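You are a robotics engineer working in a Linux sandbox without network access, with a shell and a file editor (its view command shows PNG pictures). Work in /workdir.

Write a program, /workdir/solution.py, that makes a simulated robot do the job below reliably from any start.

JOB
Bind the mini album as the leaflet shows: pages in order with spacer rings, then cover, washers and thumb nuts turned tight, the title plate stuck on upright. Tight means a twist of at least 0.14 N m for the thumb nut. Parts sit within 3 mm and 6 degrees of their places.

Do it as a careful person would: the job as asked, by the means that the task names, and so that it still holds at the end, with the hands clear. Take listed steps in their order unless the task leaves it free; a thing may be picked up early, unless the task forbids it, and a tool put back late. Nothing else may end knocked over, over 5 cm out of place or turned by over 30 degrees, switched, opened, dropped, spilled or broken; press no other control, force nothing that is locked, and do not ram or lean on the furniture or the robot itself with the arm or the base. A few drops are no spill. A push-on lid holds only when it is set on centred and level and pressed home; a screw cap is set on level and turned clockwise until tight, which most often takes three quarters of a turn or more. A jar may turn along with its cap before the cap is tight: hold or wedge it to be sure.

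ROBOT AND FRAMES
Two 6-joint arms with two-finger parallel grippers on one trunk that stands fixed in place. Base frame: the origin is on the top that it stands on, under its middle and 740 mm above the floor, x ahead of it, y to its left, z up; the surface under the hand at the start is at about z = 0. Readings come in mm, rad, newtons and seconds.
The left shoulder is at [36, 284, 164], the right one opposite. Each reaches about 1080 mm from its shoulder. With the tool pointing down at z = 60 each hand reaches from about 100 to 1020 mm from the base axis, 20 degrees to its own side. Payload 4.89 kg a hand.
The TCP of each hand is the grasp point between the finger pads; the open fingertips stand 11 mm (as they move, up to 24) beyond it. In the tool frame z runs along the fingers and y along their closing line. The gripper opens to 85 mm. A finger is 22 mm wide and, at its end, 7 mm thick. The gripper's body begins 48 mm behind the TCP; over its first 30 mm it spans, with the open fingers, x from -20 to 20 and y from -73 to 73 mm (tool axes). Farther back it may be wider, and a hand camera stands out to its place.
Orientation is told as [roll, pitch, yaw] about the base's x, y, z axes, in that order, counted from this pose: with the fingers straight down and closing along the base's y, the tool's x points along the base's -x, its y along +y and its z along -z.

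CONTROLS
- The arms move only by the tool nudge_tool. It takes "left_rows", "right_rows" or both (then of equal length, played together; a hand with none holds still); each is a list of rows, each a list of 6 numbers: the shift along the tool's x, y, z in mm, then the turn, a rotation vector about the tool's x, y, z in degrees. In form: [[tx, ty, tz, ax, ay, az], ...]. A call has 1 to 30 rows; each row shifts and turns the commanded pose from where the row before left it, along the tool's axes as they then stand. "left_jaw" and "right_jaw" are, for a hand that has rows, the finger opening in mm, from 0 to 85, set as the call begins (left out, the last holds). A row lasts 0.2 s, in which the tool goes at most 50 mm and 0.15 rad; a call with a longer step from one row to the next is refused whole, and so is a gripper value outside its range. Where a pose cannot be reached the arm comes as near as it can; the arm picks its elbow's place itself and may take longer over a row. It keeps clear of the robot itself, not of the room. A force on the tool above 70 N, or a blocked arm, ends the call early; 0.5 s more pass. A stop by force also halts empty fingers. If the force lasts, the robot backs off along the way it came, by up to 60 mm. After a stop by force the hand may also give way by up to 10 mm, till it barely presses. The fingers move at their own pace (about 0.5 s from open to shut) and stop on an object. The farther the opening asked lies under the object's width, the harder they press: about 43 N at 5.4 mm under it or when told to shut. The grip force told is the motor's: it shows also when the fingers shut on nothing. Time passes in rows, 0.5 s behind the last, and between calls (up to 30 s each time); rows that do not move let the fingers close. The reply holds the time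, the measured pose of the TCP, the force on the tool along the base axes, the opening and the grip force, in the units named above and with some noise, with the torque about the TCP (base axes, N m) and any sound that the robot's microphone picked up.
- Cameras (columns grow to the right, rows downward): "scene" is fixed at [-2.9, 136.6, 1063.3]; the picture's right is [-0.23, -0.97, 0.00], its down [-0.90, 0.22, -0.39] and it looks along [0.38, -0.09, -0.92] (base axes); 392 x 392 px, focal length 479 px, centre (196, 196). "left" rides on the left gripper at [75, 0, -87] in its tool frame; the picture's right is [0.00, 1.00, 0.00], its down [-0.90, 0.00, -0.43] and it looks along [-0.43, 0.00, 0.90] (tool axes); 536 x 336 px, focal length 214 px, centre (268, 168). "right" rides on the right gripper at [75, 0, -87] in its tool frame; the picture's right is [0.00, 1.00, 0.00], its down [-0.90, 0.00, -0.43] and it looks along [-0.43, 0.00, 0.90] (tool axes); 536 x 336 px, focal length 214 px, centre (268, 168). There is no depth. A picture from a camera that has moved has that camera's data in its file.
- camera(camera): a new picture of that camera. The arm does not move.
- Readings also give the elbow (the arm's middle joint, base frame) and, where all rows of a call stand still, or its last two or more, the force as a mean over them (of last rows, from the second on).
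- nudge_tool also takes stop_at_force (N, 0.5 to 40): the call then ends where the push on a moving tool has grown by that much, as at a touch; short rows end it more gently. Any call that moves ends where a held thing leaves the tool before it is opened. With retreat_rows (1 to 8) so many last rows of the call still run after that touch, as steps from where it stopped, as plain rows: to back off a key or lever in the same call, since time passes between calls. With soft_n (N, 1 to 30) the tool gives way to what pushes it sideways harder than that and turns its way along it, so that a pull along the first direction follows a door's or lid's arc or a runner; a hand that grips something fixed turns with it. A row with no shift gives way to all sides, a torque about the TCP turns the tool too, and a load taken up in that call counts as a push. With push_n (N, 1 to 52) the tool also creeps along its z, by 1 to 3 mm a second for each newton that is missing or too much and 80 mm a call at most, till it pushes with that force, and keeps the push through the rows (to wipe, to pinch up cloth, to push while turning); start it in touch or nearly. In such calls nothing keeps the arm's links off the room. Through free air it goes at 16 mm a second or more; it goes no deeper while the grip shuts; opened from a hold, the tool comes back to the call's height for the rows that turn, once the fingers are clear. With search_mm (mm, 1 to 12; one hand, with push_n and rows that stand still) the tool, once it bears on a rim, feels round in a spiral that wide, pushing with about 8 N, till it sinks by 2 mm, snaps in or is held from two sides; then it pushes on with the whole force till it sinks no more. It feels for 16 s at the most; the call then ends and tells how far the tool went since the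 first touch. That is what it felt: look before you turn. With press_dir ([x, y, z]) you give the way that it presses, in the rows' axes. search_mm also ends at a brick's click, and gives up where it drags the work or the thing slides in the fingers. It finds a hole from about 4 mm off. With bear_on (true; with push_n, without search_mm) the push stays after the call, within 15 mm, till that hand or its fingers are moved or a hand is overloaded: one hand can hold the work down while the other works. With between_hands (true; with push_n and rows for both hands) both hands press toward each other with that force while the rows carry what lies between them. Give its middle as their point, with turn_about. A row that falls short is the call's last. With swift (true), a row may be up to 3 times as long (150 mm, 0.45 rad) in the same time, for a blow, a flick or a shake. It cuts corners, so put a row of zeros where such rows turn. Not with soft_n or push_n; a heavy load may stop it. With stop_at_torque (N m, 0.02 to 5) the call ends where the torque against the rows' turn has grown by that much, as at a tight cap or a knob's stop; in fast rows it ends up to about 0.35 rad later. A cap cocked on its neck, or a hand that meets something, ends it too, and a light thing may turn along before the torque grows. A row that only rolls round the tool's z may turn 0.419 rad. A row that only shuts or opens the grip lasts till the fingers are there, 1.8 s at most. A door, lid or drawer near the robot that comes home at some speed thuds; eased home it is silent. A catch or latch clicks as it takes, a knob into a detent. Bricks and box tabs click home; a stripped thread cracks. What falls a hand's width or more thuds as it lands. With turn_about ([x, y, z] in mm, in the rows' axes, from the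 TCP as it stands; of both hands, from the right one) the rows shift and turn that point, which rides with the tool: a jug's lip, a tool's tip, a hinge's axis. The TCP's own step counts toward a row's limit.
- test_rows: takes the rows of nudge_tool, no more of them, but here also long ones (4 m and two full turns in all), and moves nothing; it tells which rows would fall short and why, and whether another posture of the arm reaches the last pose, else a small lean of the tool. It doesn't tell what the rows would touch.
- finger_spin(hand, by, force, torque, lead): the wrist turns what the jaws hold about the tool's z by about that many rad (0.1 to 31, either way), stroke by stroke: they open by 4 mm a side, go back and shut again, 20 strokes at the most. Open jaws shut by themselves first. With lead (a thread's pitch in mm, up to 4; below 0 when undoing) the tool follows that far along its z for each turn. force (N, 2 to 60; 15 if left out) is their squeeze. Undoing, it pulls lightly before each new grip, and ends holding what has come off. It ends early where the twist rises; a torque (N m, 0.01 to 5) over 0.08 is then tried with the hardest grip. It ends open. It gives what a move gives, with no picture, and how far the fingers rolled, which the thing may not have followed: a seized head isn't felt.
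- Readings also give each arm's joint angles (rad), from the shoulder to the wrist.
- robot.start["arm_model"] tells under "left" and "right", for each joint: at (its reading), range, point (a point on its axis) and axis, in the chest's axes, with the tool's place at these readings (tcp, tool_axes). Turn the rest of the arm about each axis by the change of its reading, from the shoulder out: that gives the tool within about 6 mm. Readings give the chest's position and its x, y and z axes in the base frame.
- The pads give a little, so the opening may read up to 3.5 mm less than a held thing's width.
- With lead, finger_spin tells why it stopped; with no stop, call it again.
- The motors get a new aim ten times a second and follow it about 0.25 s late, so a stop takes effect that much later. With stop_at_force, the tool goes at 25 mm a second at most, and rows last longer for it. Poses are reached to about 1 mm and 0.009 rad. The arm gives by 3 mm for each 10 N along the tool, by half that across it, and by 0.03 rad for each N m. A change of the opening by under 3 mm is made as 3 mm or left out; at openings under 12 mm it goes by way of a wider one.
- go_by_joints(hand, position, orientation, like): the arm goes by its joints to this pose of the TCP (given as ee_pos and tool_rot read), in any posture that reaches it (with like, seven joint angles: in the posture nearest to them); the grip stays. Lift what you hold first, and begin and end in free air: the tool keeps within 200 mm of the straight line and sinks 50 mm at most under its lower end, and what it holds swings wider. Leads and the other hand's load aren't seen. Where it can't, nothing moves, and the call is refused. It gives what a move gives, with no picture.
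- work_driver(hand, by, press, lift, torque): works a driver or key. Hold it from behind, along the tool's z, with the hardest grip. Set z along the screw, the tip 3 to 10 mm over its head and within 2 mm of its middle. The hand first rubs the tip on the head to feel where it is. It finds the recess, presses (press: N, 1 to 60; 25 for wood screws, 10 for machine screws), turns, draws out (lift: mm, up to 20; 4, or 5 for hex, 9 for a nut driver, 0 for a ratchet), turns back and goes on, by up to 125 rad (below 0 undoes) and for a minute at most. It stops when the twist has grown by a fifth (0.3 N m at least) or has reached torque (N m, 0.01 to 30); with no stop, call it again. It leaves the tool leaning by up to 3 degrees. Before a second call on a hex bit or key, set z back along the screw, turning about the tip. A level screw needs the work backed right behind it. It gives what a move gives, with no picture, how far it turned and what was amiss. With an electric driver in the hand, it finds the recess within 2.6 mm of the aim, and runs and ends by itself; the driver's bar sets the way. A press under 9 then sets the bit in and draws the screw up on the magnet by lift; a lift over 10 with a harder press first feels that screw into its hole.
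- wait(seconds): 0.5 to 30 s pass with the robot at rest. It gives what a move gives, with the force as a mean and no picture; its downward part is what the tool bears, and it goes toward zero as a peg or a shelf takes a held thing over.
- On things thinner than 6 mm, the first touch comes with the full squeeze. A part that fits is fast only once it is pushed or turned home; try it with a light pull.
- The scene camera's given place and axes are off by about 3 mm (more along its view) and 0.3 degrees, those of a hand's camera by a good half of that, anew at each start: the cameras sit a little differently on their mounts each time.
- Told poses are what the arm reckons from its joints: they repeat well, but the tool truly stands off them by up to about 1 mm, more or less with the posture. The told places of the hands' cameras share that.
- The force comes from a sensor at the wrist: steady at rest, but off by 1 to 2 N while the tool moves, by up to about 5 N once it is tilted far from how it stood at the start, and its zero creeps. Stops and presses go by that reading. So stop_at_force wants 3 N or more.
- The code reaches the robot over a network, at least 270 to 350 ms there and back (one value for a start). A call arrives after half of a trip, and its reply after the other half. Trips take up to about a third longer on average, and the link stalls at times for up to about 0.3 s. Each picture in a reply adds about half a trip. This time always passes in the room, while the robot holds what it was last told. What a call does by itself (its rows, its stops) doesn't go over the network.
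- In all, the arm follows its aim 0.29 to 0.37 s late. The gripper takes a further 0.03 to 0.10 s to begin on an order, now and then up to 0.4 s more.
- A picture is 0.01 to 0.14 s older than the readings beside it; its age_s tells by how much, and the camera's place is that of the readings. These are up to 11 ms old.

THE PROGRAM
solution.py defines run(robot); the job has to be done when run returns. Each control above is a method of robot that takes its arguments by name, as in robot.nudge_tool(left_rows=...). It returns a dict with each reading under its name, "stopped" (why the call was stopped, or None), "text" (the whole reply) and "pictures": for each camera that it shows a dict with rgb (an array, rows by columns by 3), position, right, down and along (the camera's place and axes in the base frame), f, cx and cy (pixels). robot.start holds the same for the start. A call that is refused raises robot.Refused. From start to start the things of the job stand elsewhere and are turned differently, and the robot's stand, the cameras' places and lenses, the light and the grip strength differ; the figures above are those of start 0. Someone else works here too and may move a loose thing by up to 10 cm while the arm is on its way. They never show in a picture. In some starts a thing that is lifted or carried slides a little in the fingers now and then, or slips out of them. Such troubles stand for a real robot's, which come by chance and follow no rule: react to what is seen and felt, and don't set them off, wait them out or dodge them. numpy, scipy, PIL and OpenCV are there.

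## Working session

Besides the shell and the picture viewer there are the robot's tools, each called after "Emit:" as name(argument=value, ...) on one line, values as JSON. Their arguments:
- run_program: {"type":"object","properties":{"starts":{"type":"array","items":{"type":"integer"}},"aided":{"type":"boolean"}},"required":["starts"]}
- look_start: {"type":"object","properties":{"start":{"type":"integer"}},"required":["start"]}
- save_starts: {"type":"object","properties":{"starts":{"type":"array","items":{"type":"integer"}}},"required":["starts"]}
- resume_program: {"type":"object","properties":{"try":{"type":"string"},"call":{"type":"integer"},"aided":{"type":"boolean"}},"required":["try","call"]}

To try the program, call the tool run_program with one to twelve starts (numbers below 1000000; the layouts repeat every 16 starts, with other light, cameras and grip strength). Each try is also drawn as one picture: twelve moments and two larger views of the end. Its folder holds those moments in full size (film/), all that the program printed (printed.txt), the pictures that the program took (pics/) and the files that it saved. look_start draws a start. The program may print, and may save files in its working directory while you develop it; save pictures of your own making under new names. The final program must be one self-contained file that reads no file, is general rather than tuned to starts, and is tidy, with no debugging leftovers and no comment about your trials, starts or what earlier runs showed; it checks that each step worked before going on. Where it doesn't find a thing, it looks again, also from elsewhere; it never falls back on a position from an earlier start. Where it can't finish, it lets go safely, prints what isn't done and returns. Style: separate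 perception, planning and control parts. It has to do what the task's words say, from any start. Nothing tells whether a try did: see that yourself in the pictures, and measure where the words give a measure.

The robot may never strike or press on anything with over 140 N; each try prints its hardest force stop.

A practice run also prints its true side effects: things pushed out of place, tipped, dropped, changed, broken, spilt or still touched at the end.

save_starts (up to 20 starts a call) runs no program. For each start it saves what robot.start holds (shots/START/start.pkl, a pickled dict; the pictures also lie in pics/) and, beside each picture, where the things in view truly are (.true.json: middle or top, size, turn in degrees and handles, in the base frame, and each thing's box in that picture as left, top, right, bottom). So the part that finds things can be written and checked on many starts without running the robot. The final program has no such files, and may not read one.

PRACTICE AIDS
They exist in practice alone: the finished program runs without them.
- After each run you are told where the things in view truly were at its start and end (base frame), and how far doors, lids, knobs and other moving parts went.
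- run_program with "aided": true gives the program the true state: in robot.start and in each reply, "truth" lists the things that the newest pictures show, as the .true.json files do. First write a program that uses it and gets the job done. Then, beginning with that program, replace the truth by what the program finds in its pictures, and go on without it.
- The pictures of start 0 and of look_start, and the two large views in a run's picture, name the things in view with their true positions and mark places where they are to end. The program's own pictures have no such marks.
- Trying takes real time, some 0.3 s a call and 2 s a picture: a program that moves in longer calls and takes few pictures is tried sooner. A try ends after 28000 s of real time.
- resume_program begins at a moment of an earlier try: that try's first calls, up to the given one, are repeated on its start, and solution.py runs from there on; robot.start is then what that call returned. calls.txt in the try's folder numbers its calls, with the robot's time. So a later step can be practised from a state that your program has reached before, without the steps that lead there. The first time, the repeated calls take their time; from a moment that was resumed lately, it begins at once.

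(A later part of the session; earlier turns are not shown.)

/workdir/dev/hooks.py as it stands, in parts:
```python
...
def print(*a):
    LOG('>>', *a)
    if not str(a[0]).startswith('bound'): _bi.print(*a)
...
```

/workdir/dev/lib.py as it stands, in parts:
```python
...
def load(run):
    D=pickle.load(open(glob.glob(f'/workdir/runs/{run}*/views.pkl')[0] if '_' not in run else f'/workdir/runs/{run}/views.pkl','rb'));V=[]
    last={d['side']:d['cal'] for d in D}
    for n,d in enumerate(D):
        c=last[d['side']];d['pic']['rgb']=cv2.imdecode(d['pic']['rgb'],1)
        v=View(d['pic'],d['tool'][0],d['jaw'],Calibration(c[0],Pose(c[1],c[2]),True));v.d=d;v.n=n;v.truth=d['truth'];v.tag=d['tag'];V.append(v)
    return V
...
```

```bash
cd /workdir && cat src/f_job.py; cat build.sh; cat dev/hooks.py
```

```text
# ======================================================================================
# The job
# ======================================================================================

ATTEMPTS = 9


class Unfinished(Exception):
    """The job can't be taken any further."""


class Job:
    """Works through the leaflet with one arm at a time, while the other waits out of the way."""

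    def __init__(self, robot):
        self.arm, self.other = Arm(robot, "left"), Arm(robot, "right")
        self.other_swing = 0
        self.sheet, *self.to_do = leaflet_steps()       # the uppermost flat part, and what is to come
        self.nuts = [step for step in self.to_do if step.kind is NUT]
        self.layout = self.album = self.grasp = None
        self.is_offered = False                         # whether the part at hand has been brought to its seat

    def run(self):
        if not self.layout:
            self.find_workplace()
        while self.to_do:
            step = self.to_do[0]
            self.bind(step)
            self.layout.bound.append(Sighting(step.kind, self.album @ step.seat))
            if step is self.nuts[-1]:
                self.check_nuts()
            print(f"bound: {self.to_do.pop(0)}")

    # -- the two arms

    def travel(self, goal, jaw=None):
        self.arm.move(*self.layout.route(self.arm.aim, goal), jaw=jaw)

    def can_reach(self, *path):
        has_room = not self.layout or all(self.layout.has_room_for_arm(self.arm.side, pose) for pose in path)
        return has_room and self.arm.can_reach(*path)

    def swing_other(self, swing):
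        if swing != self.other_swing:
            self.travel(self.layout.home)
            self.other.move(park_pose(self.other.side, swing))
            self.other_swing = swing

    def use_arm(self, side):
        if side != self.arm.side:
            self.swing_other(0)
            self.travel(self.layout.home)
            self.arm.move(park_pose(self.arm.side))
            self.arm, self.other = self.other, self.arm
            self.arm.move(self.layout.home + (40, 0, 80))
            if not self.arm.calibration.done:
                calibrate(self.look_from(survey_poses(self.layout.board, ALBUM_ORBIT)))
            self.measure_album()

    # -- looking

    def look_from(self, poses):
        """Pictures from those of some poses high over the work that the arm can reach."""
        views = []
        for pose in poses:
            way_back = [self.layout.home] if self.layout else []
            for path in ([pose], way_back + [pose])[:1 + len(way_back)]:
                if self.can_reach(*path, *way_back):
                    self.arm.move(*path, jaw=85)
                    views.append(self.arm.look())
                    break
        return views

    def find_workplace(self):
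        self.other.move(self.other.aim.at_height(400), park_pose(self.other.side))
        self.arm.move(self.arm.aim.at_height(max(self.arm.aim.p[2], 320)))
        views, board = [], None
        for pose in OVERVIEWS:
            if board is None:
                views += self.look_from([pose])
                board = find_board(views)
        if board is None:
            raise Unfinished("the board with the back cover isn't to be seen")
        views += self.look_from(survey_poses(board, SURVEY))
        if not calibrate(views):
            views += self.look_from(survey_poses(board, SECOND_SURVEY))
            calibrate(views)
        self.layout = Layout(refine_board(board, views))
        self.album = self.layout.bound[0].pose @ self.sheet.seat.inv()
        self.take_stock(views, self.layout.board.p, 450)
        self.arm.move(self.layout.home)
        self.measure_album()

    def missing_kinds(self):
        """Kinds of which fewer parts are known than are still to be bound."""
        return [kind for kind in LOOSE_KINDS
                if sum(p.kind is kind for p in self.layout.loose) < sum(s.kind is kind for s in self.to_do)]

    def take_stock(self, views, middle, half):
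        """Add the missing parts that some views show around a point to the layout."""
        layout = self.layout
        for strays in (False, True):
            found = Search(views, layout.board, middle, half, layout.bound + layout.loose).run(self.missing_kinds(), strays)
            for part in sorted(found, key=lambda p: -p.score - 0.2 * (surface_height(layout.board, p.middle) > 0)):
                if part.kind in self.missing_kinds() and (not strays or layout.is_plausible(part)):
                    layout.add(part)

    def search(self, poses, middle, half):
        self.swing_other(0)
        self.travel(self.layout.home)
        views = self.look_from(poses)
        self.arm.move(self.layout.home)
        self.take_stock(views, middle, half)

    def search_near(self, place):
        self.search(search_poses(self.layout, place), place, 180)

    def search_everywhere(self, views):
        self.use_arm("left")
        self.search(survey_poses(self.layout.board, views), self.layout.board.p, 480)

    def look_for(self, kind):
        """The loose parts of a kind: first those that lie on other things, then the surest and nearest."""
        for views in (None, SURVEY, SECOND_SURVEY):
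            if views:
                self.search_everywhere(views)
            parts = [p for p in self.layout.loose if p.kind is kind]
            if parts:
                return sorted(parts, key=lambda p: (not self.layout.is_in_the_way(p), not p.is_level, p.score < 0.7,
                                                    apart(p.middle, self.album.p)))
        raise Unfinished(f"no loose {kind.name} is to be seen")

    def view_album(self):
        views = []
        for pose in sorted(album_poses(self.album, self.sheet.seat.p[2]), key=lambda p: apart(p.p, self.arm.aim.p)):
            self.travel(pose, jaw=70)
            views.append(self.arm.look())
        return views

    def fit_seated(self, step, views):
        """A part's sighting at its seat, or None if it isn't seen there."""
        seat = self.album.at_height(0) @ step.seat
        part = fit(step.kind, seat, views, (2, 2, 1, 0, 0, 2 * (not step.kind.is_round)), skip="hole")
        is_there = (is_sure(part, 0.5) and np.linalg.norm(part.pose.p - seat.p) < 2.5
                    and abs(wrap(part.pose.yaw - seat.yaw)) < 4)
        return part if is_there else None

    def measure_album(self, views=None):
        """Measure where the posts stand from the uppermost flat part."""
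        views, guess = views or self.view_album(), self.album.at_height(0) @ self.sheet.seat
        fits = [fit(self.sheet.kind, guess, views, (5, 5, 1, 0, 0, 3), spans, skip="hole") for spans in ((4, 3, 2, 2), (9, 6, 4, 2))]
        sheet = max(fits, key=lambda s: s.score)
        if is_sure(sheet, 0.55):
            self.album = sheet.pose @ self.sheet.seat.inv()

    def is_bound(self, step):
        views = self.view_album()
        if step.kind.is_round or step.kind is PLATE:
            self.measure_album(views)
        part = self.fit_seated(step, views)
        if not part:
            views = self.look_from([look_pose(self.album(step.seat.p), 190, yaw) for yaw in (-50, 50)])
            part = self.fit_seated(step, views)
        if part and not step.kind.is_round and step.kind is not PLATE:
            self.sheet = step
        self.measure_album(views)
        return bool(part) and (step.kind is not PLATE or (fills_frame(part.pose, views) and is_upright(part.pose, views)))

    # -- fetching

    def reachable_grasp(self, grasps, step):
        """The first grasp that the working arm can look at, reach and bring to the album, with its look poses."""
        route = self.layout.route
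        for grasp in grasps:
            over_album = (self.album @ step.seat @ grasp.hold.inv()).at_height(TRAVEL_HEIGHT)
            goal = over_album if grasp.suits_album else self.layout.home
            for is_cramped in (False, True):
                far, near = grasp.look_poses(is_cramped)
                if crowding(far, grasp.opening, self.layout.fixtures) < 3 + 10 * is_cramped and self.can_reach(
                        *route(self.arm.aim, far), near, grasp.pose, *route(grasp.pose, goal)):
                    return grasp, is_cramped
        return None

    def choose_grasp(self, step):
        """Choose a part, an arm and a grasp, and bring that arm into play."""
        parts = self.look_for(step.kind)
        plans = functools.lru_cache(functools.partial(plan_grasps, self.layout))
        turns = [(side, swing) for side in ("left", "right") for swing in (0, 45)]
        for side, swing in turns:
            self.use_arm(side)
            self.swing_other(swing)
            for part in parts:
                choice = self.reachable_grasp(plans(part), step)
                if choice:
                    return choice
        self.layout.loose.remove(parts[0])
        raise Mishap("neither hand can get at it")

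    def fetch(self, step):
        """Look closely at a part, pick it up and keep the grasp."""
        grasp, is_cramped = self.choose_grasp(step)
        first_seen, views = grasp.part, []
        self.layout.loose.remove(first_seen)
        for n, spans in enumerate(((7, 5, 3, 2), (4, 3, 2, 2))):
            pose = grasp.look_poses(is_cramped)[n]
            above = pose.at_height(max(pose.p[2], TRAVEL_HEIGHT - 15))
            self.arm.move(*([above, pose] if views else self.layout.route(self.arm.aim, pose)), jaw=grasp.opening)
            views.append(self.arm.look())
            grasp.part = fit_again(grasp.part, views, spans)
            if not is_sure(grasp.part, 0.6 if grasp.is_square else 0.45) or apart(grasp.part.middle, first_seen.middle) > 6:
                self.layout.doubted.append(first_seen.middle)
                self.search_near(first_seen.middle)
                raise Mishap("it isn't where it was seen")
        if not grasp.part.is_level:
            grasp = next((g for g in plan_grasps(self.layout, grasp.part)
                          if abs(g.yaw - grasp.yaw) < 30 and g.lean == grasp.lean), grasp)
        self.grasp = grasp
        take(self.arm, grasp)

    def set_down(self):
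        """Lay the held part down."""
        grasp, kind = self.grasp, self.grasp.part.kind
        for pose in plan_set_downs(self.layout, grasp):
            above = pose + (0, 0, 20)
            if self.can_reach(*self.layout.route(self.arm.aim, above), pose):
                self.travel(above)
                self.arm.lower(pose.p[2] - (0.5 if kind is PLATE else 3), step=0.8)
                self.arm.move(self.arm.aim + (0, 0, 0.5))
                let_go(self.arm, kind)
                return
        raise Unfinished(f"there is no place to set down the {kind.name}")

    def recover(self, step):
        """Get the hand free after a mishap; tells whether the part could be settled on its seat, or else finds it."""
        grasp = self.grasp
        self.arm.set_jaw(None)
        if grasp and is_gripping(self.arm, grasp.part.kind):
            self.set_down()
            self.is_offered = False
        elif grasp:
            let_go(self.arm, grasp.part.kind)
        self.grasp, last_place = None, self.arm.aim.p
        if self.is_offered:
            with contextlib.suppress(Mishap):
                self.settle(step)
            if self.is_bound(step):
                return True
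        if grasp or self.is_offered:
            self.search_near(last_place)
            if step.kind in self.missing_kinds():
                self.search_everywhere(SURVEY)
        self.measure_album()
        self.is_offered = False
        return False

    # -- binding

    def checked_hold(self):
        """Where the part sits in the fingers by a new picture."""
        kind, hold = self.grasp.part.kind, self.grasp.hold
        part = fit_in_hand(kind, hold, self.arm.look())
        if not is_gripping(self.arm, kind) or part.score < 0.4 or np.linalg.norm(part.pose.p - hold.p) > 1.8:
            raise Mishap("it has shifted in the fingers")
        return part.pose

    def put_on(self, step):
        """Carry the held part to the album and let it go on its seat."""
        arm, kind, seat = self.arm, step.kind, self.album @ step.seat
        self.travel((seat @ self.grasp.hold.inv()).at_height(TRAVEL_HEIGHT))
        seated = seat @ self.checked_hold().inv()
        rise = seated.p[2] - step.seat.p[2]
        self.is_offered = True
        if kind is PLATE:
            arm.move(seated + (0, 0, 4))
            arm.lower(seated.p[2] - 0.7)
        else:
            arm.move(seated.at_height(STUD_TOP + rise + 2.5))
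            ledges = [STUD_TOP + rise, SHAFT_TOP + rise]
            if kind is NUT:
                slide_on(arm, kind, ledges[:1], THREAD_START + rise)
            else:       # under a washer the fingertips reach the cover first, and it drops the rest of the way
                slide_on(arm, kind, ledges, seated.p[2] - kind.grip_tips * (kind is WASHER))
        check_grip(arm, kind)
        self.grasp = None
        if kind is NUT:
            self.screw_down(step)
        let_go(arm, kind)
        if kind is PLATE:
            self.stick_on(step)

    def nut_pose(self, step):
        return tool(self.album(step.seat.p + (0, 0, NUT.grip_tips + tip_length(NUT.grip_width))), self.album.yaw)

    def screw_down(self, step):
        pose = self.nut_pose(step)
        for _ in range(7):
            if self.arm.spin(THREAD_PITCH, pose + (0, 0, 2.5)) and tighten(self.arm, pose):
                return
        raise Unfinished(f"the {step} doesn't turn tight")

    def check_nuts(self):
        """Try both nuts again, since drawing one tight can slacken the other."""
        for step in self.nuts:
            self.travel(self.nut_pose(step), jaw=NUT.grip_width + JAW_ROOM)
            if not tighten(self.arm, self.nut_pose(step)):
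                self.screw_down(step)

    def stick_on(self, step):
        self.arm.set_jaw(0)
        press_on(self.arm, self.album(step.seat.p + (0, 0, PLATE.size[2])), self.album.yaw)

    def settle(self, step):
        """Finish the work on a part that was let go at its seat, in case it is there."""
        if step.kind is PLATE:
            self.travel(self.arm.aim.at_height(TRAVEL_HEIGHT))
            self.stick_on(step)
        elif step.kind is NUT:
            self.travel(self.nut_pose(step) + (0, 0, 4), jaw=NUT.grip_width + JAW_ROOM)
            self.arm.set_jaw(NUT.grip_width - 8)
            if is_gripping(self.arm, NUT):
                self.screw_down(step)
            let_go(self.arm, NUT)
        else:
            for y in (step.seat.p[1],) if step.kind.is_round else (POST_Y, -POST_Y):
                pose = tool(self.album((0, y, step.seat.p[2] + step.kind.rise + tip_length(ASTRIDE))), self.album.yaw)
                self.travel(pose.at_height(TRAVEL_HEIGHT), jaw=ASTRIDE)
                rub_down(self.arm, pose)

    def bind(self, step):
        """Bring a part to its seat and see that it is there, mending mishaps on the way."""
        self.is_offered = False
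        for attempt in range(ATTEMPTS):
            try:
                if attempt and self.recover(step):
                    return
                self.fetch(step)
                if not self.grasp.suits_album:
                    raise Mishap("it has to be laid down and taken anew")
                self.put_on(step)
                if self.is_bound(step):
                    return
                raise Mishap("it isn't seen on its seat")
            except Mishap as mishap:
                print(f"{step}: {mishap}")
        raise Unfinished(f"the {step} couldn't be bound")

    def withdraw(self):
        """Let go of whatever is held and take the hand clear of the work."""
        if self.layout:
            if self.grasp and is_gripping(self.arm, self.grasp.part.kind):
                self.set_down()
            self.travel(self.layout.home + (0, 0, 100), jaw=60)


def run(robot):
    job = Job(robot)
    for stage in (job.run, job.withdraw):
        try:
            stage()
        except (Unfinished, Mishap, robot.Refused) as reason:
            print(f"Stopped: {reason}")
    print("Not done: " + "; ".join(map(str, job.to_do)) if job.to_do else "The album is bound.")
#!/bin/bash
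# ./build.sh [dev [extra files]]
cd /workdir; cat src/[a-z]_*.py > solution.py
if [ "$1" = dev ]; then shift; cat dev/hooks.py "$@" >> solution.py; fi
python -c "import ast;ast.parse(open('solution.py').read())" && wc -l solution.py


# ---- development hooks ----
import pickle as _pk, builtins as _bi, traceback as _tb, time as _time
np.set_printoptions(suppress=True, linewidth=250, precision=2)
_f = open('log.txt', 'w'); _D = []; _J = {}
def LOG(*a): _bi.print(f"[{_J.get('t',0):6.1f}]", *a, file=_f, flush=True)
def print(*a):
    LOG('>>', *a)
    if not str(a[0]).startswith('bound'): _bi.print(*a)
def _extra(o): return [l[:110] for l in o['text'].split('\n') if not l.startswith(('time_s', 'left', 'right', 'chest', 'hardest', 'stops so'))]
def _state(a): return f"{a.side[0]} p{a.pose.p} aim{a.aim.p} yaw {a.pose.yaw:.1f} F{a.reading('ft_force')} Tz {a.reading('torque')[2]} w {a.opening} g {a.reading('grip_force')}"
def _wrap(owner, name, after):
    old = getattr(owner, name) if owner else globals()[name]
    def new(*a, **k):
        r = old(*a, **k); after(r, *a, **k); return r
    setattr(owner, name, new) if owner else globals().__setitem__(name, new)
def _look(self):
    o = self.robot.camera(camera=self.side); p = o['pictures'][self.side]
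    v = View(p, self.pose.p, self.opening, self.calibration); v.truth = o.get('truth', []); v.n = len(_D)
    c = self.calibration
    _D.append(dict(side=self.side, pic=p, truth=v.truth, jaw=self.opening, tool=(self.pose.p, self.pose.R), t=_J.get('t'), cal=(c.shift, c.mount.p, c.mount.R), tag=_tb.extract_stack()[-2].name))
    if c.done and np.abs(v.tcp - v.tool.p).max() > 0.8: LOG('shift', v.n, v.tcp - v.tool.p)
    return v
Arm.look = _look
def _played(r, a, rows, jaw=None, **k):
    _J['t'] = a.reply['time_s']; e = [l for l in _extra(a.reply) if 'as much' not in l]
    if e: LOG('   text', _state(a), e)
_wrap(Arm, 'play', _played)
_wrap(Arm, 'lower', lambda r, a, z, **k: r and LOG(f'   touch to {z:.1f}', _state(a)))
_wrap(Arm, 'push', lambda r, a, rows, f: LOG(f'   push {f}', _state(a)))
_wrap(Arm, 'bear_down', lambda r, a, d: LOG(f'   bear {r}', _state(a)))
_wrap(Arm, 'spin', lambda r, a, p, h: LOG('   spin', r))
_wrap(Arm, 'weigh', lambda r, a: LOG('   weigh', r))
_wrap(None, 'take', lambda r, a, g: LOG('   took', g.part.kind.name, f'shift {g.shift}', _state(a), 'want', g.pose.p))
_wrap(None, 'calibrate', lambda r, V: LOG('calibrate', r, len(V), V[0].calibration.shift, V[0].calibration.mount.p, np.degrees(spin_vector(V[0].calibration.mount.R))))
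def _true(V, p):
    T = [t for v in V[-1:] for t in v.truth if np.linalg.norm(np.array(t['centre']) - p) < 9]
    return [(t['name'][-4:], t['centre'], t['yaw'], t['tilt']) for t in T]
def _s(s): return f"{s.kind.name} {s.middle} yaw {s.pose.yaw:.1f} tilt {s.pose.tilt:.0f} { {k: round(v, 2) for k, v in sorted(s.shares.items())} } seen {s.seen:.1f}"
_wrap(None, 'fit_again', lambda r, p, V, *a: LOG(f'   again #{V[-1].n}', _s(r), 'moved', r.middle - p.middle, _true(V, r.middle)))
def _inhand(r, k, h, v):
    _D[v.n]['hold'] = (k.name, h.p, h.R)
    LOG(f'   inhand #{v.n}', k.name, r.pose.p - h.p, f'{np.degrees(spin_vector(h.R.T @ r.pose.R))[2]:.2f}', {k: round(v, 2) for k, v in r.shares.items()}, f'{r.seen:.2f}', (v.tool @ r.pose)((0, 0, k.size[2] / 2)), _true([v], (v.tool @ h).p))
_wrap(None, 'fit_in_hand', _inhand)
_fit = fit
def fit(kind, guess, views, slack, spans=(4, 3, 2, 2), skip=""):
    r = _fit(kind, guess, views, slack, spans, skip)
    if skip:
        LOG(f'   seated #{views[-1].n}', _s(r), 'off', r.pose.p - guess.p, _true(views, r.middle))
        _D[views[-1].n].setdefault('seated', []).append((kind.name, guess.p, guess.R))
    return r
_wrap(Job, 'take_stock', lambda r, j, *a: LOG('stock', [(p.kind.name[-4:], *map(int, p.middle), round(p.score, 2), int(p.pose.tilt)) for p in j.layout.loose], 'missing', [k.name for k in j.missing_kinds()]))
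_wrap(None, 'twist', lambda r, a, p, t: LOG('   twist', t, r, f'turned {30 - a.aim.yaw:.0f}'))
_run = run
def run(robot):
    try: _run(robot)
    except Exception:
        LOG(_tb.format_exc()); raise
    finally:
        for d in _D: d['pic'] = dict(d['pic'], rgb=cv2.imencode('.png', np.uint8(d['pic']['rgb']))[1])
        _pk.dump(_D, open('views.pkl', 'wb')); LOG('end, cpu', _time.process_time())


class _Proxy:
    """Counts and logs the calls."""
    def __init__(self, robot): self._r = robot; self.n = _J.get('call0', 0); self.f = open('full.txt', 'w')
    def __getattr__(self, name):
        x = getattr(self._r, name)
        if name in ('start', 'Refused'): return x
        def call(**k):
            self.n += 1
            try: o = x(**k)
            except Exception as e:
                LOG('refused', name, str(e)[:200]); raise
            s = k.get('hand') or ('left' if 'left_rows' in k else 'right' if 'right_rows' in k else None)
            if name == 'test_rows':
                if 'every row is in reach' not in o['text']: _bi.print(self.n, 'test', s, o['text'][:200].replace('\n', ' '), file=self.f)
            elif s:
                _bi.print(self.n, o['time_s'], name[:6], s[0], len(k.get(s + '_rows', [])), {a: b for a, b in k.items() if 'rows' not in a and a != 'hand'}, o[s + '_ee_pos'], o[s + '_tool_rot'], o[s + '_ft_force'], o[s + '_gripper_width'], o[s + '_grip_force'], [l[:70] for l in _extra(o)], file=self.f, flush=True)
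            return o
        return call
def _plain(o, memo):
    if id(o) in memo: return ('ref', id(o))
    if isinstance(o, Kind): return ('kind', o.name)
    if isinstance(o, _Proxy): return ('robot',)
    if isinstance(o, (list, tuple)): return ('seq', type(o).__name__, [_plain(x, memo) for x in o])
    if isinstance(o, dict): return ('dict', {k: _plain(x, memo) for k, x in o.items() if k not in ('pictures', 'truth', 'arm_model')})
    if type(o).__name__ in globals() and hasattr(o, '__dict__') and type(o).__module__ == Pose.__module__:
        memo[id(o)] = o; return ('obj', id(o), type(o).__name__, {k: _plain(x, memo) for k, x in o.__dict__.items()})
    return ('raw', o)
def _unplain(d, memo, robot):
    t = d[0]
    if t == 'ref': return memo[d[1]]
    if t == 'kind': return next(k for k in LOOSE_KINDS + [BACK, BOARD] if k.name == d[1])
    if t == 'robot': return robot
    if t == 'seq': return (list if d[1] == 'list' else tuple)(_unplain(x, memo, robot) for x in d[2])
    if t == 'dict': return {k: _unplain(x, memo, robot) for k, x in d[1].items()}
    if t == 'raw': return d[1]
    o = memo[d[1]] = object.__new__(globals()[d[2]])
    for k, x in d[3].items(): setattr(o, k, _unplain(x, memo, robot))
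    return o
_S = {}
def _checkpoint(name):
    old = getattr(Job, name)
    def new(j, *a):
        n = j.arm.robot.n; _S[n] = _plain(j, {}); LOG(f'== {name} call {n}', *a)
        _pk.dump(_S, open('states.pkl', 'wb'))
        return old(j, *a)
    setattr(Job, name, new)
for _n in ('bind', 'recover'): _checkpoint(_n)
_init = Job.__init__
def _job_init(j, robot):
    if '_RESUME' in globals():
        import base64, zlib
        _J['call0'], d = _pk.loads(zlib.decompress(base64.b64decode(_RESUME)))
        p = _Proxy(robot); _init(j, p) if 'left_ee_pos' in robot.start else None
        old = _unplain(d, {}, p).__dict__
        j.__dict__.update(old)
        for a in (j.arm, j.other):
            if a.side + '_ee_pos' in robot.start:
                if np.linalg.norm(np.array(robot.start[a.side + '_ee_pos']) - a.pose.p) > 2:
                    LOG('REPLAY DIFFERS', a.side); a.reply = robot.start; a.aim = a.pose
        if '_FIX' in globals(): _FIX(j)
    else: _init(j, _Proxy(robot))
Job.__init__ = _job_init
```

```bash
cd /workdir && ls; ls dev; ls runs 2>/dev/null | tail -30; ls start0/pics
```

```text
build.sh
dev
pics
runs
shots
solution.py
src
src_039
start0
view
avg.pkl
ba.py
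base.py
cal.pkl
collect.py
crop.py
data.py
ed.py
ev_survey.py
exp1.py
exp2.py
fixl.py
fixold.py
gap.py
hooks.py
lg.sh
lib.py
mis.sh
mkresume.py
mont.py
resume.py
show.py
stat.py
t1.py
t10.py
t11.py
t12.py
t13.py
t14.py
t2.py
t3.py
t4.py
t5.py
t6.py
t7.py
t8.py
t9.py
x.py
x1.py
x2.py
x_tilt.py
039_start20
039_start21
039_start22
039_start23
039_start25
039_start26
039_start27
039_start29
039_start31
040_start17
041_start17
042_start29
043_start29
044_start29
045_start29
046_start16
046_start17
046_start24
046_start26
046_start28
046_start29
046_start30
046_start34
046_start37
046_start38
046_start41
046_start47
047_start24
048_start24
049_start24
000_left.json
000_left.png
000_right.json
000_right.png
000_scene.json
000_scene.png
```

```bash
cd /workdir && ls runs/046_start16 runs/049_start24; cat runs/049_start24/printed.txt | head -20; cat dev/x.py; ls shots/0; python - <<'E'
import json
d=json.load(open('shots/0/pics/000_scene.true.json'))
for t in d if isinstance(d,list) else d.get('things',d): print(t)
E
```

```text
runs/046_start16:
calls.txt
film
film.png
full.txt
log.txt
pics
printed.txt
solution.py
states.pkl
views.pkl

runs/049_start24:
calls.txt
film
film.png
full.txt
log.txt
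pics
printed.txt
solution.py
views.pkl
Stopped: enough
Not done: title plate at 59 mm

def _plate(arm):
    o = arm.robot.camera(camera=arm.side)
    T = [t for t in o['truth'] if 'plate' in t['name']]
    return T[0] if T else None
def _go(arm, goal, step, hold=1):
    for _ in range(4):
        stop = arm.play(arm.rows_along([goal], step) + [STILL] * hold)
        arm.aim = arm.pose if stop else goal
        if not stop: break
def _press(j, point, roll, lean, depth, step, tag='TRIAL'):
    arm = j.arm
    R = tool((0, 0, 0), j.album.yaw, lean, roll).R
    low = min(((x, y, tip_length(0)) for x in ((-11, 11) if lean else (0,)) for y in ((-7.5, 7.5) if roll else (0,))), key=lambda c: (R @ c)[2])
    pose = Pose(point - R @ low, R) + (0, 0, -1.2 if lean else -0.7 if roll else 0)
    _go(arm, pose + (0, 0, 18), 45)
    _go(arm, pose + (0, 0, -depth), 1.2, 6)
    F = arm.reading('ft_force'); g = arm.reading('grip_force')
    _go(arm, pose + (0, 0, 4), step)
    _go(arm, pose + (0, 0, 18), 45)
    t = _plate(arm)
    LOG(tag, roll, lean, depth, step, F, g, arm.reading('grip_force'), t and (t['centre'], t['yaw'], t['tilt']), 'CLUNG' if t is None or t['centre'][2] > 64 else '')
    return t
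def _go_on(j):
    step = j.to_do[0]
    point = j.album(step.seat.p + (0, 0, PLATE.size[2]))
    arm = j.arm
    _go(arm, arm.aim + (0, 0, 12), 45)
    t = _plate(arm); LOG('start', t, _state(arm), arm.weigh())
    for p, r, l, st in _WAYS:
        if t is None or t['centre'][2] > 64: t = _press(j, point + p, r, l, 6, st, 'FREE')
    raise Unfinished('enough')
Job.run = _go_on
_WAYS = [((0, 0, 0), 8, 0, 45), ((0, 0, 0), 20, 0, 45), ((0, 15, 0), -20, 0, 45), ((-10, 0, 0), 20, 20, 45), ((0, 0, 0), 8, 0, 0.3)]
pics
start.pkl
{'name': 'album page', 'centre': [370.0, -170.0, 21.0], 'size': [120.0, 56.0, 11.0], 'yaw': -90.0, 'tilt': 0, 'foot_top_z': [16.0, 27.0], 'box': [258, 185, 312, 217]}
{'name': 'spacer ring', 'centre': [471.0, 23.0, 12.0], 'size': [16.0, 16.0, 8.0], 'yaw': -134.0, 'tilt': 0, 'foot_top_z': [8.0, 16.0], 'box': [193, 178, 200, 185]}
{'name': 'spacer ring', 'centre': [281.0, 208.0, 12.0], 'size': [16.0, 16.0, 8.0], 'yaw': 68.0, 'tilt': 0, 'foot_top_z': [8.0, 16.0], 'box': [132, 270, 139, 278]}
{'name': 'album page', 'centre': [265.0, 340.0, 21.0], 'size': [120.0, 56.0, 11.0], 'yaw': -90.0, 'tilt': 0, 'foot_top_z': [16.0, 27.0], 'box': [48, 276, 106, 310]}
{'name': 'spacer ring', 'centre': [175.0, -5.0, 4.0], 'size': [16.0, 16.0, 8.0], 'yaw': -117.0, 'tilt': 0, 'foot_top_z': [0.0, 8.0], 'box': [236, 295, 243, 303]}
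{'name': 'spacer ring', 'centre': [135.0, 12.0, 4.0], 'size': [16.0, 16.0, 8.0], 'yaw': -107.0, 'tilt': 0, 'foot_top_z': [0.0, 8.0], 'box': [233, 315, 241, 323]}
{'name': 'album page', 'centre': [470.0, 340.0, 21.0], 'size': [120.0, 56.0, 11.0], 'yaw': -90.0, 'tilt': 0, 'foot_top_z': [16.0, 27.0], 'box': [38, 193, 92, 223]}
{'name': 'spacer ring', 'centre': [388.0, 233.0, 12.0], 'size': [16.0, 16.0, 8.0], 'yaw': 178.0, 'tilt': 0, 'foot_top_z': [8.0, 16.0], 'box': [113, 228, 120, 236]}
{'name': 'spacer ring', 'centre': [340.0, -26.0, 12.0], 'size': [16.0, 16.0, 8.0], 'yaw': -156.0, 'tilt': 0, 'foot_top_z': [8.0, 16.0], 'box': [226, 223, 234, 231]}
{'name': 'album page', 'centre': [265.0, -170.0, 21.0], 'size': [120.0, 56.0, 11.0], 'yaw': -90.0, 'tilt': 0, 'foot_top_z': [16.0, 27.0], 'box': [271, 225, 327, 257]}
{'name': 'spacer ring', 'centre': [575.0, 354.0, 4.0], 'size': [16.0, 16.0, 8.0], 'yaw': -108.0, 'tilt': 0, 'foot_top_z': [0.0, 8.0], 'box': [52, 170, 59, 177]}
{'name': 'spacer ring', 'centre': [200.0, -140.0, 12.0], 'size': [16.0, 16.0, 8.0], 'yaw': -157.0, 'tilt': 0, 'foot_top_z': [8.0, 16.0], 'box': [291, 269, 299, 277]}
{'name': 'album front cover', 'centre': [471.0, -170.0, 18.0], 'size': [124.0, 57.0, 4.0], 'yaw': -90.0, 'tilt': 0, 'foot_top_z': [16.0, 20.0], 'box': [246, 149, 301, 180]}
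{'name': 'title plate', 'centre': [370.0, 340.0, 19.0], 'size': [54.0, 22.0, 6.0], 'yaw': -90.0, 'tilt': 0, 'foot_top_z': [16.0, 22.0], 'box': [58, 242, 83, 256]}
{'name': 'flower washer', 'centre': [460.0, 210.0, 18.0], 'size': [24.0, 24.0, 3.0], 'yaw': -90.0, 'tilt': 0, 'foot_top_z': [16.0, 19.0], 'box': [115, 196, 126, 206]}
{'name': 'flower washer', 'centre': [460.0, -40.0, 18.0], 'size': [24.0, 24.0, 3.0], 'yaw': -90.0, 'tilt': 0, 'foot_top_z': [16.0, 19.0], 'box': [218, 174, 228, 184]}
```

```bash
cd /workdir && cat dev/show.py; ls view; ls runs/046_start16/pics | head -30; cat runs/049_start24/log.txt | tail; grep -n "FREE\|TRIAL" runs/047_start24/log.txt runs/048_start24/log.txt | head -40
```

```text
exec(open('/workdir/dev/lib.py').read())
V=load(sys.argv[1]);ims=[]
for n in sys.argv[2:]:
    v=V[int(n)];im=v.rgb[...,::-1].copy();cv2.putText(im,f"{n} {v.tag} {v.d['t']}",(4,14),0,0.5,(255,255,255),1);ims.append(im)
mont(ims,2 if len(ims)<5 else 3,'/workdir/view/show.png',1.0 if len(ims)>4 else 1.3)
a.png
b.png
scene0.png
scene1.png
scene2.png
scene3.png
scene_b.png
show.png
t1.png
000_left.json
000_left.png
000_right.json
000_right.png
000_scene.json
000_scene.png
006_left.json
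006_left.png
009_left.json
009_left.png
013_left.json
013_left.png
016_left.json
016_left.png
020_left.json
020_left.png
023_left.json
023_left.png
027_left.json
027_left.png
030_left.json
030_left.png
034_left.json
034_left.png
037_left.json
037_left.png
041_left.json
041_left.png
044_left.json
044_left.png
[   0.0] REPLAY DIFFERS left
[1542.9]    weigh -0.2
[1542.9] start {'name': 'title plate', 'centre': [311.0, 86.0, 76.0], 'size': [54.0, 22.0, 6.0], 'yaw': -91.0, 'tilt': 8, 'foot_top_z': [69.0, 83.0]} l p[312.3  89.5 103.5] aim[312.4  88.6 104.1] yaw -1.1 F[-0.6, -0.2, 0.0] Tz -0.08 w 0.0 g 15.6 -0.2
[1553.2] FREE 8 0 6 45 [-3.5, 2.8, 17.5] 16.3 16.2 ([310.0, 87.0, 78.0], -91.0, 8) CLUNG
[1564.2] FREE 20 0 6 45 [-2.6, 1.6, 12.1] 20.6 20.9 ([311.0, 87.0, 62.0], -91.0, 0) 
[1564.2] >> Stopped: enough
[1566.9] >> Not done: title plate at 59 mm
[1566.9] end, cpu 0.606500485
runs/047_start24/log.txt:10:[1533.0] TRIAL 20 20 9 45 True -1.3 [-3.2, 2.0, 22.8] ([311.0, 87.0, 62.0], -92.0, 0)
runs/047_start24/log.txt:13:[1549.4] TRIAL 20 20 9 45 True -1.5 [-3.7, 1.7, 23.1] ([311.0, 87.0, 62.0], -92.0, 0)
runs/047_start24/log.txt:16:[1565.7] TRIAL 20 20 9 45 True -1.2 [-3.2, 2.6, 23.0] ([311.0, 87.0, 62.0], -92.0, 0)
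runs/047_start24/log.txt:19:[1581.3] TRIAL 20 20 9 45 True -1.2 [-3.9, 1.9, 22.8] ([311.0, 87.0, 62.0], -92.0, 0)
runs/047_start24/log.txt:22:[1599.1] TRIAL 15 15 9 1.5 True -1.2 [-3.9, 5.2, 23.7] ([311.0, 87.0, 62.0], -92.0, 0)
runs/047_start24/log.txt:25:[1616.9] TRIAL 15 15 9 1.5 True -1.2 [-3.0, 3.4, 22.3] ([311.0, 86.0, 62.0], -92.0, 0)
runs/047_start24/log.txt:28:[1634.6] TRIAL 15 15 9 1.5 True -1.3 [-4.1, 4.6, 23.1] ([312.0, 86.0, 62.0], -92.0, 0)
runs/047_start24/log.txt:29:[1644.8] TRIAL -20 20 6 45 False -1.7 [0.3, -0.8, 3.8] ([312.0, 86.0, 62.0], -92.0, 0)
runs/047_start24/log.txt:32:[1660.3] TRIAL -20 20 6 45 True -1.2 [-1.4, 0.4, 15.7] ([312.0, 86.0, 62.0], -92.0, 0)
runs/047_start24/log.txt:35:[1675.8] TRIAL -20 20 6 45 True -1.6 [-2.1, 3.4, 15.3] ([312.0, 86.0, 62.0], -92.0, 0)
runs/047_start24/log.txt:38:[1692.7] TRIAL 8 0 9 45 True -0.8 [-5.2, 3.8, 22.6] ([312.0, 86.0, 62.0], -92.0, 0)
runs/047_start24/log.txt:41:[1708.9] TRIAL 8 0 9 45 True -0.8 [-5.0, 4.7, 22.8] ([312.0, 86.0, 62.0], -92.0, 0)
runs/047_start24/log.txt:44:[1724.8] TRIAL 8 0 9 45 True -0.6 [-5.0, 3.8, 23.4] ([312.0, 86.0, 62.0], -92.0, 0)
runs/047_start24/log.txt:47:[1740.6] TRIAL 0 0 9 45 True -0.1 [-5.2, 3.3, 22.7] ([312.0, 86.0, 62.0], -92.0, 0)
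runs/047_start24/log.txt:50:[1756.2] TRIAL 0 0 9 45 True 0.0 [-4.1, 2.5, 22.2] ([312.0, 86.0, 62.0], -92.0, 0)
runs/048_start24/log.txt:6:[1524.9] TRIAL 0 0 14 45 [-4.9, 3.5, 37.9] 16.3 20.9 ([313.0, 87.0, 62.0], -91.0, 0) 
runs/048_start24/log.txt:7:[1533.9] TRIAL 0 0 14 45 [-4.4, 3.0, 37.1] 15.8 20.9 ([313.0, 86.0, 62.0], -91.0, 0) 
runs/048_start24/log.txt:8:[1542.9] TRIAL 0 0 14 45 [-4.0, 2.2, 37.4] 16.3 21.1 ([315.0, 85.0, 62.0], -91.0, 0) 
runs/048_start24/log.txt:9:[1551.8] TRIAL 0 0 14 45 [-4.3, 2.3, 36.2] 15.9 20.7 ([316.0, 84.0, 62.0], -91.0, 0) 
runs/048_start24/log.txt:10:[1561.1] TRIAL 8 0 14 45 [-4.9, 7.5, 37.4] 16.2 21.5 ([316.0, 83.0, 62.0], -91.0, 0) 
runs/048_start24/log.txt:11:[1570.0] TRIAL 8 0 14 45 [-5.7, 4.5, 35.8] 15.7 20.8 ([317.0, 83.0, 62.0], -91.0, 0) 
runs/048_start24/log.txt:12:[1579.0] TRIAL 8 0 14 45 [-8.3, 6.3, 37.0] 16.3 20.9 ([317.0, 83.0, 62.0], -91.0, 0) 
runs/048_start24/log.txt:13:[1588.0] TRIAL 8 0 14 45 [-4.6, 3.9, 37.3] 16.0 20.7 ([318.0, 82.0, 62.0], -91.0, 0) 
runs/048_start24/log.txt:14:[1597.6] TRIAL 20 20 14 45 [-4.6, 4.5, 34.5] 16.0 21.5 ([318.0, 81.0, 62.0], -91.0, 0) 
runs/048_start24/log.txt:15:[1606.6] TRIAL 20 20 14 45 [-5.0, 5.4, 35.4] 16.3 21.3 ([318.0, 81.0, 62.0], -91.0, 0) 
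runs/048_start24/log.txt:16:[1615.6] TRIAL 20 20 14 45 [-4.8, 5.2, 35.7] 16.3 20.9 ([319.0, 80.0, 62.0], -91.0, 0) 
runs/048_start24/log.txt:17:[1624.6] TRIAL 20 20 14 45 [-9.6, 6.7, 34.0] 15.9 20.6 ([319.0, 80.0, 62.0], -91.0, 0) 
runs/048_start24/log.txt:18:[1634.2] TRIAL 0 0 4 45 [-3.0, 2.4, 12.2] 15.9 21.5 ([319.0, 80.0, 62.0], -91.0, 0) 
runs/048_start24/log.txt:19:[1643.2] TRIAL 0 0 4 45 [-3.0, 0.6, 12.1] 16.0 21.0 ([319.0, 80.0, 62.0], -91.0, 0) 
runs/048_start24/log.txt:20:[1652.2] TRIAL 0 0 4 45 [-3.2, 1.5, 11.6] 16.2 21.0 ([319.0, 80.0, 62.0], -91.0, 0) 
runs/048_start24/log.txt:21:[1661.2] TRIAL 0 0 4 45 [-2.2, 1.1, 12.0] 16.3 20.2 ([319.0, 80.0, 62.0], -91.0, 0) 
runs/048_start24/log.txt:22:[1670.4] TRIAL 8 0 4 45 [-2.4, 2.2, 8.1] 22.0 20.1 ([319.0, 80.0, 62.0], -91.0, 0) 
runs/048_start24/log.txt:23:[1679.4] TRIAL 8 0 4 45 [-2.6, 1.2, 8.9] 21.4 20.8 ([319.0, 80.0, 62.0], -91.0, 0) 
runs/048_start24/log.txt:24:[1688.3] TRIAL 8 0 4 45 [-2.2, 1.5, 8.4] 21.1 20.5 ([319.0, 80.0, 62.0], -91.0, 0) 
runs/048_start24/log.txt:25:[1697.3] TRIAL 8 0 4 45 [-2.5, 1.5, 8.2] 20.8 21.0 ([319.0, 80.0, 62.0], -91.0, 0) 
runs/048_start24/log.txt:26:[1706.9] TRIAL 20 20 4 45 [-2.6, 1.8, 8.1] 21.5 20.5 ([319.0, 80.0, 62.0], -91.0, 0) 
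runs/048_start24/log.txt:27:[1715.9] TRIAL 20 20 4 45 [-2.7, 1.7, 8.7] 21.3 21.5 ([319.0, 80.0, 62.0], -91.0, 0) 
runs/048_start24/log.txt:28:[1724.9] TRIAL 20 20 4 45 [-2.5, 1.8, 8.6] 21.6 20.8 ([319.0, 80.0, 62.0], -91.0, 0) 
runs/048_start24/log.txt:29:[1733.9] TRIAL 20 20 4 45 [-3.9, 2.7, 10.8] 20.8 20.9 ([319.0, 79.0, 62.0], -91.0, 0) 
runs/048_start24/log.txt:30:[1743.5] TRIAL 0 0 14 45 [-5.5, 3.7, 35.8] 15.9 20.3 ([320.0, 79.0, 62.0], -92.0, 0) 
```

```bash
cd /workdir && python dev/show.py 046_start16 4 5 6 7
```

```text
(no output)
```

View /workdir/view/show.png

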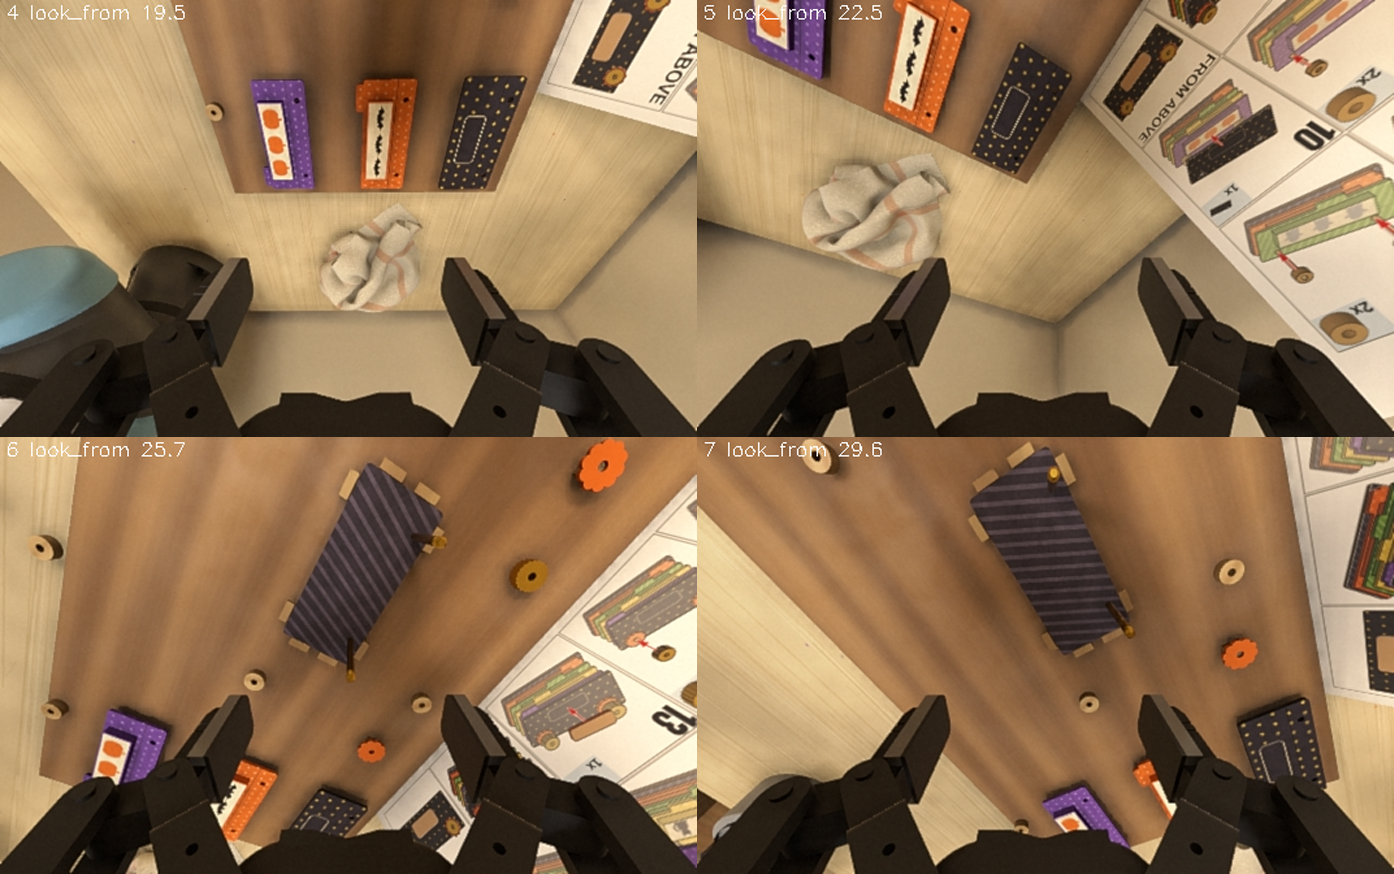

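```bash
cd /workdir && python dev/show.py 046_start16 0 1 11 12 && ls pics | head; ls view
```

```text
a.png
b.png
scene0.png
scene1.png
scene2.png
scene3.png
scene_b.png
show.png
t1.png
```

View /workdir/view/show.png

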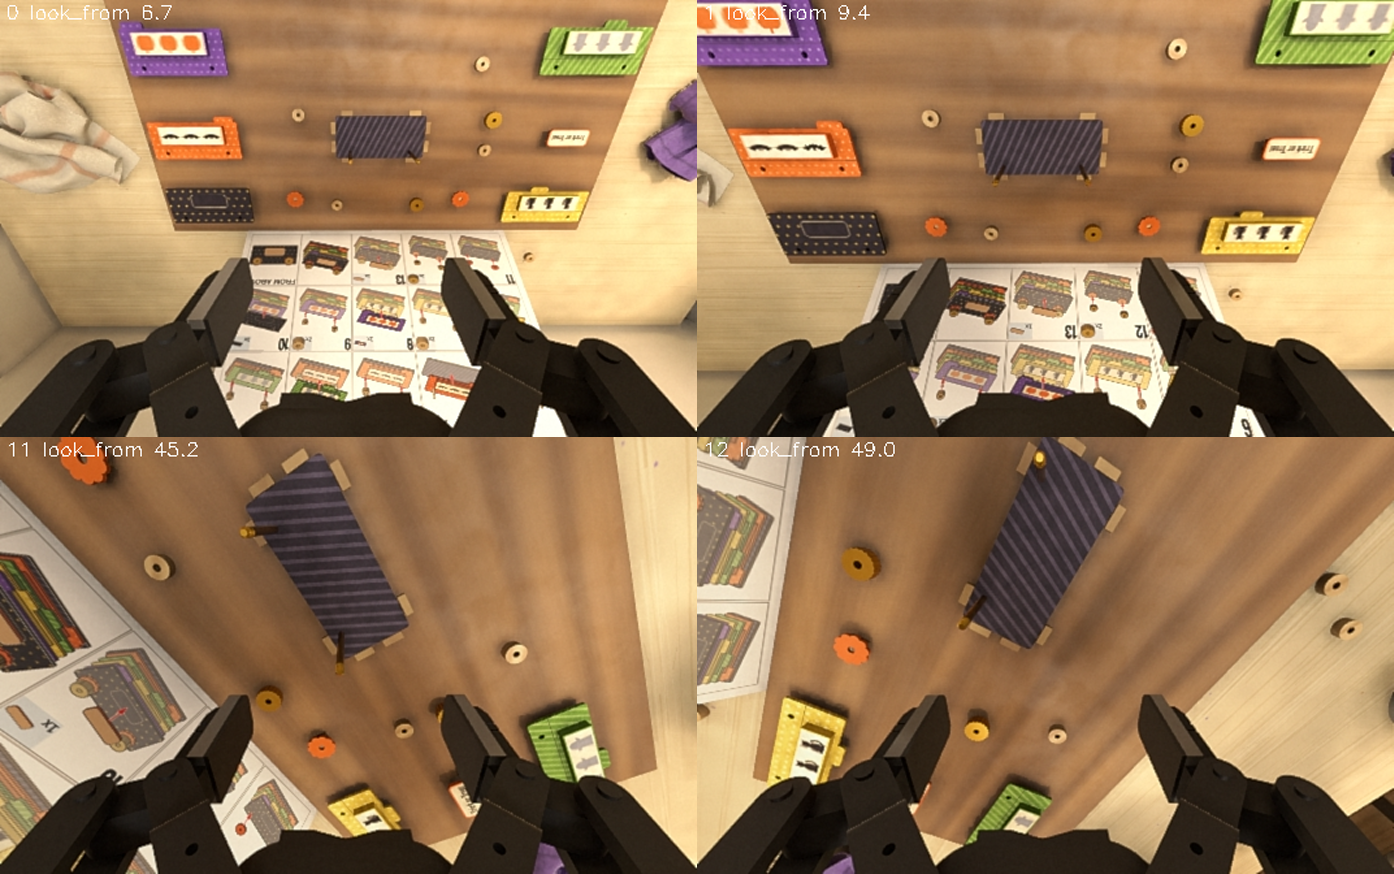

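```bash
cd /workdir && head -50 dev/x1.py; echo ------; head -60 dev/x2.py; ls runs | head -60 | tr '\n' ' '; grep -l "pull\|PULL" runs/*/log.txt runs/*/printed.txt 2>/dev/null | head
```

```text
def _pull(job, step, R):
    arm = job.arm
    def plate():
        t = arm.look().truth
        return [int(x['centre'][2]) for x in t if 'plate' in x['name'] or 'front' in x['name']]
    at = lambda z: Pose(job.album(step.seat.p + (0, 0, z + tip_length(22))), R)
    arm.move(at(25), jaw=33); arm.move(at(1.8)); arm.set_jaw(26); w0 = arm.weigh(); arm.set_jaw(20.8); w1 = arm.weigh(); z0 = arm.pose.p[2]
    out = []
    for z in (2.3, 2.8, 3.3, 3.8, 4.5, 7):
        arm.play(arm.rows_along([at(z)], 0.5) + [STILL] * 4); arm.aim = at(z); out.append((round(arm.pose.p[2] - z0, 1), -arm.reading('ft_force')[2]))
    _bi.print('pull', w0, w1, arm.reading('grip_force'), [(float(a), b) for a, b in out], plate())
    arm.lower(at(1.5).p[2], force=3); arm.set_jaw(33); arm.move(at(25), jaw=33); arm.set_jaw(0)
def _stick(job, step):
    R = job.arm.aim.R; arm = job.arm
    for f, n in ((15, 10), (30, 25), (48, 60)):
        pose = Pose(job.album(step.seat.p + (0, 0, PLATE.size[2] + tip_length(0))), R)
        arm.set_jaw(0); arm.move(pose + (0, 0, 5)); arm.lower(pose.p[2] - 3)
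        goal = arm.aim + (0, 0, -0.3 * f)
        arm.play(arm.rows_along([goal], 0.8) + [STILL] * n); arm.aim = goal
        _bi.print('pressed', f, arm.reading('ft_force'), arm.pose.p, _extra(arm.reply))
        arm.move(arm.aim.at_height(pose.p[2] + 5))
        _pull(job, step, R)
    raise Unfinished('x')
Job.stick_on = _stick
------

def _x(job):
    arm = job.arm; B = job.layout.board
    job.travel(job.layout.home)
    n = 0
    for y in (-85, 0):
        t = B((165 + 138 * 50 / 265, y, 50))
        p = look_pose(t, 150, 0, 35)
        arm.move(p + (-30, 0, 20), p, jaw=85); cv2.imwrite(f'z{n}.png', arm.look().rgb[..., ::-1]); n += 1
    arm.move(job.layout.home + (0, 0, 30))
    pl = [p for p in job.layout.loose if p.kind is PLATE][0]
    for yaw, lean in ((0, 35), (80, 35)):
        p = look_pose(pl.middle, 140, yaw, lean)
        arm.move(p + (0, 0, 70), p); cv2.imwrite(f'z{n}.png', arm.look().rgb[..., ::-1]); n += 1
        arm.move(p + (0, 0, 70))
    raise Unfinished('x')
Job.run = _x
002_start0 003_start0 004_start0 005_start0 006_start0 007_start0 008_start0 009_start0 010_start0 011_start0 012_start0 012_start13 012_start4 013_start0 013_start1 013_start13 013_start4 014_start13 014_start2 015_start1 015_start10 015_start11 015_start12 015_start14 015_start15 015_start18 015_start3 015_start5 015_start6 015_start7 015_start9 016_start0 016_start2 017_start2 018_start2 019_start1 019_start3 019_start4 019_start5 019_start6 019_start7 019_start8 019_start9 020_start9 021_start3 022_start3 023_start3 024_start9 025_start4 026_start1 027_start7 028_start0 028_start10 028_start11 028_start12 028_start13 028_start14 028_start15 028_start2 028_start4 runs/011_start0/log.txt
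runs/031_start8/printed.txt
runs/035_start8/printed.txt
runs/036_start8/printed.txt
```

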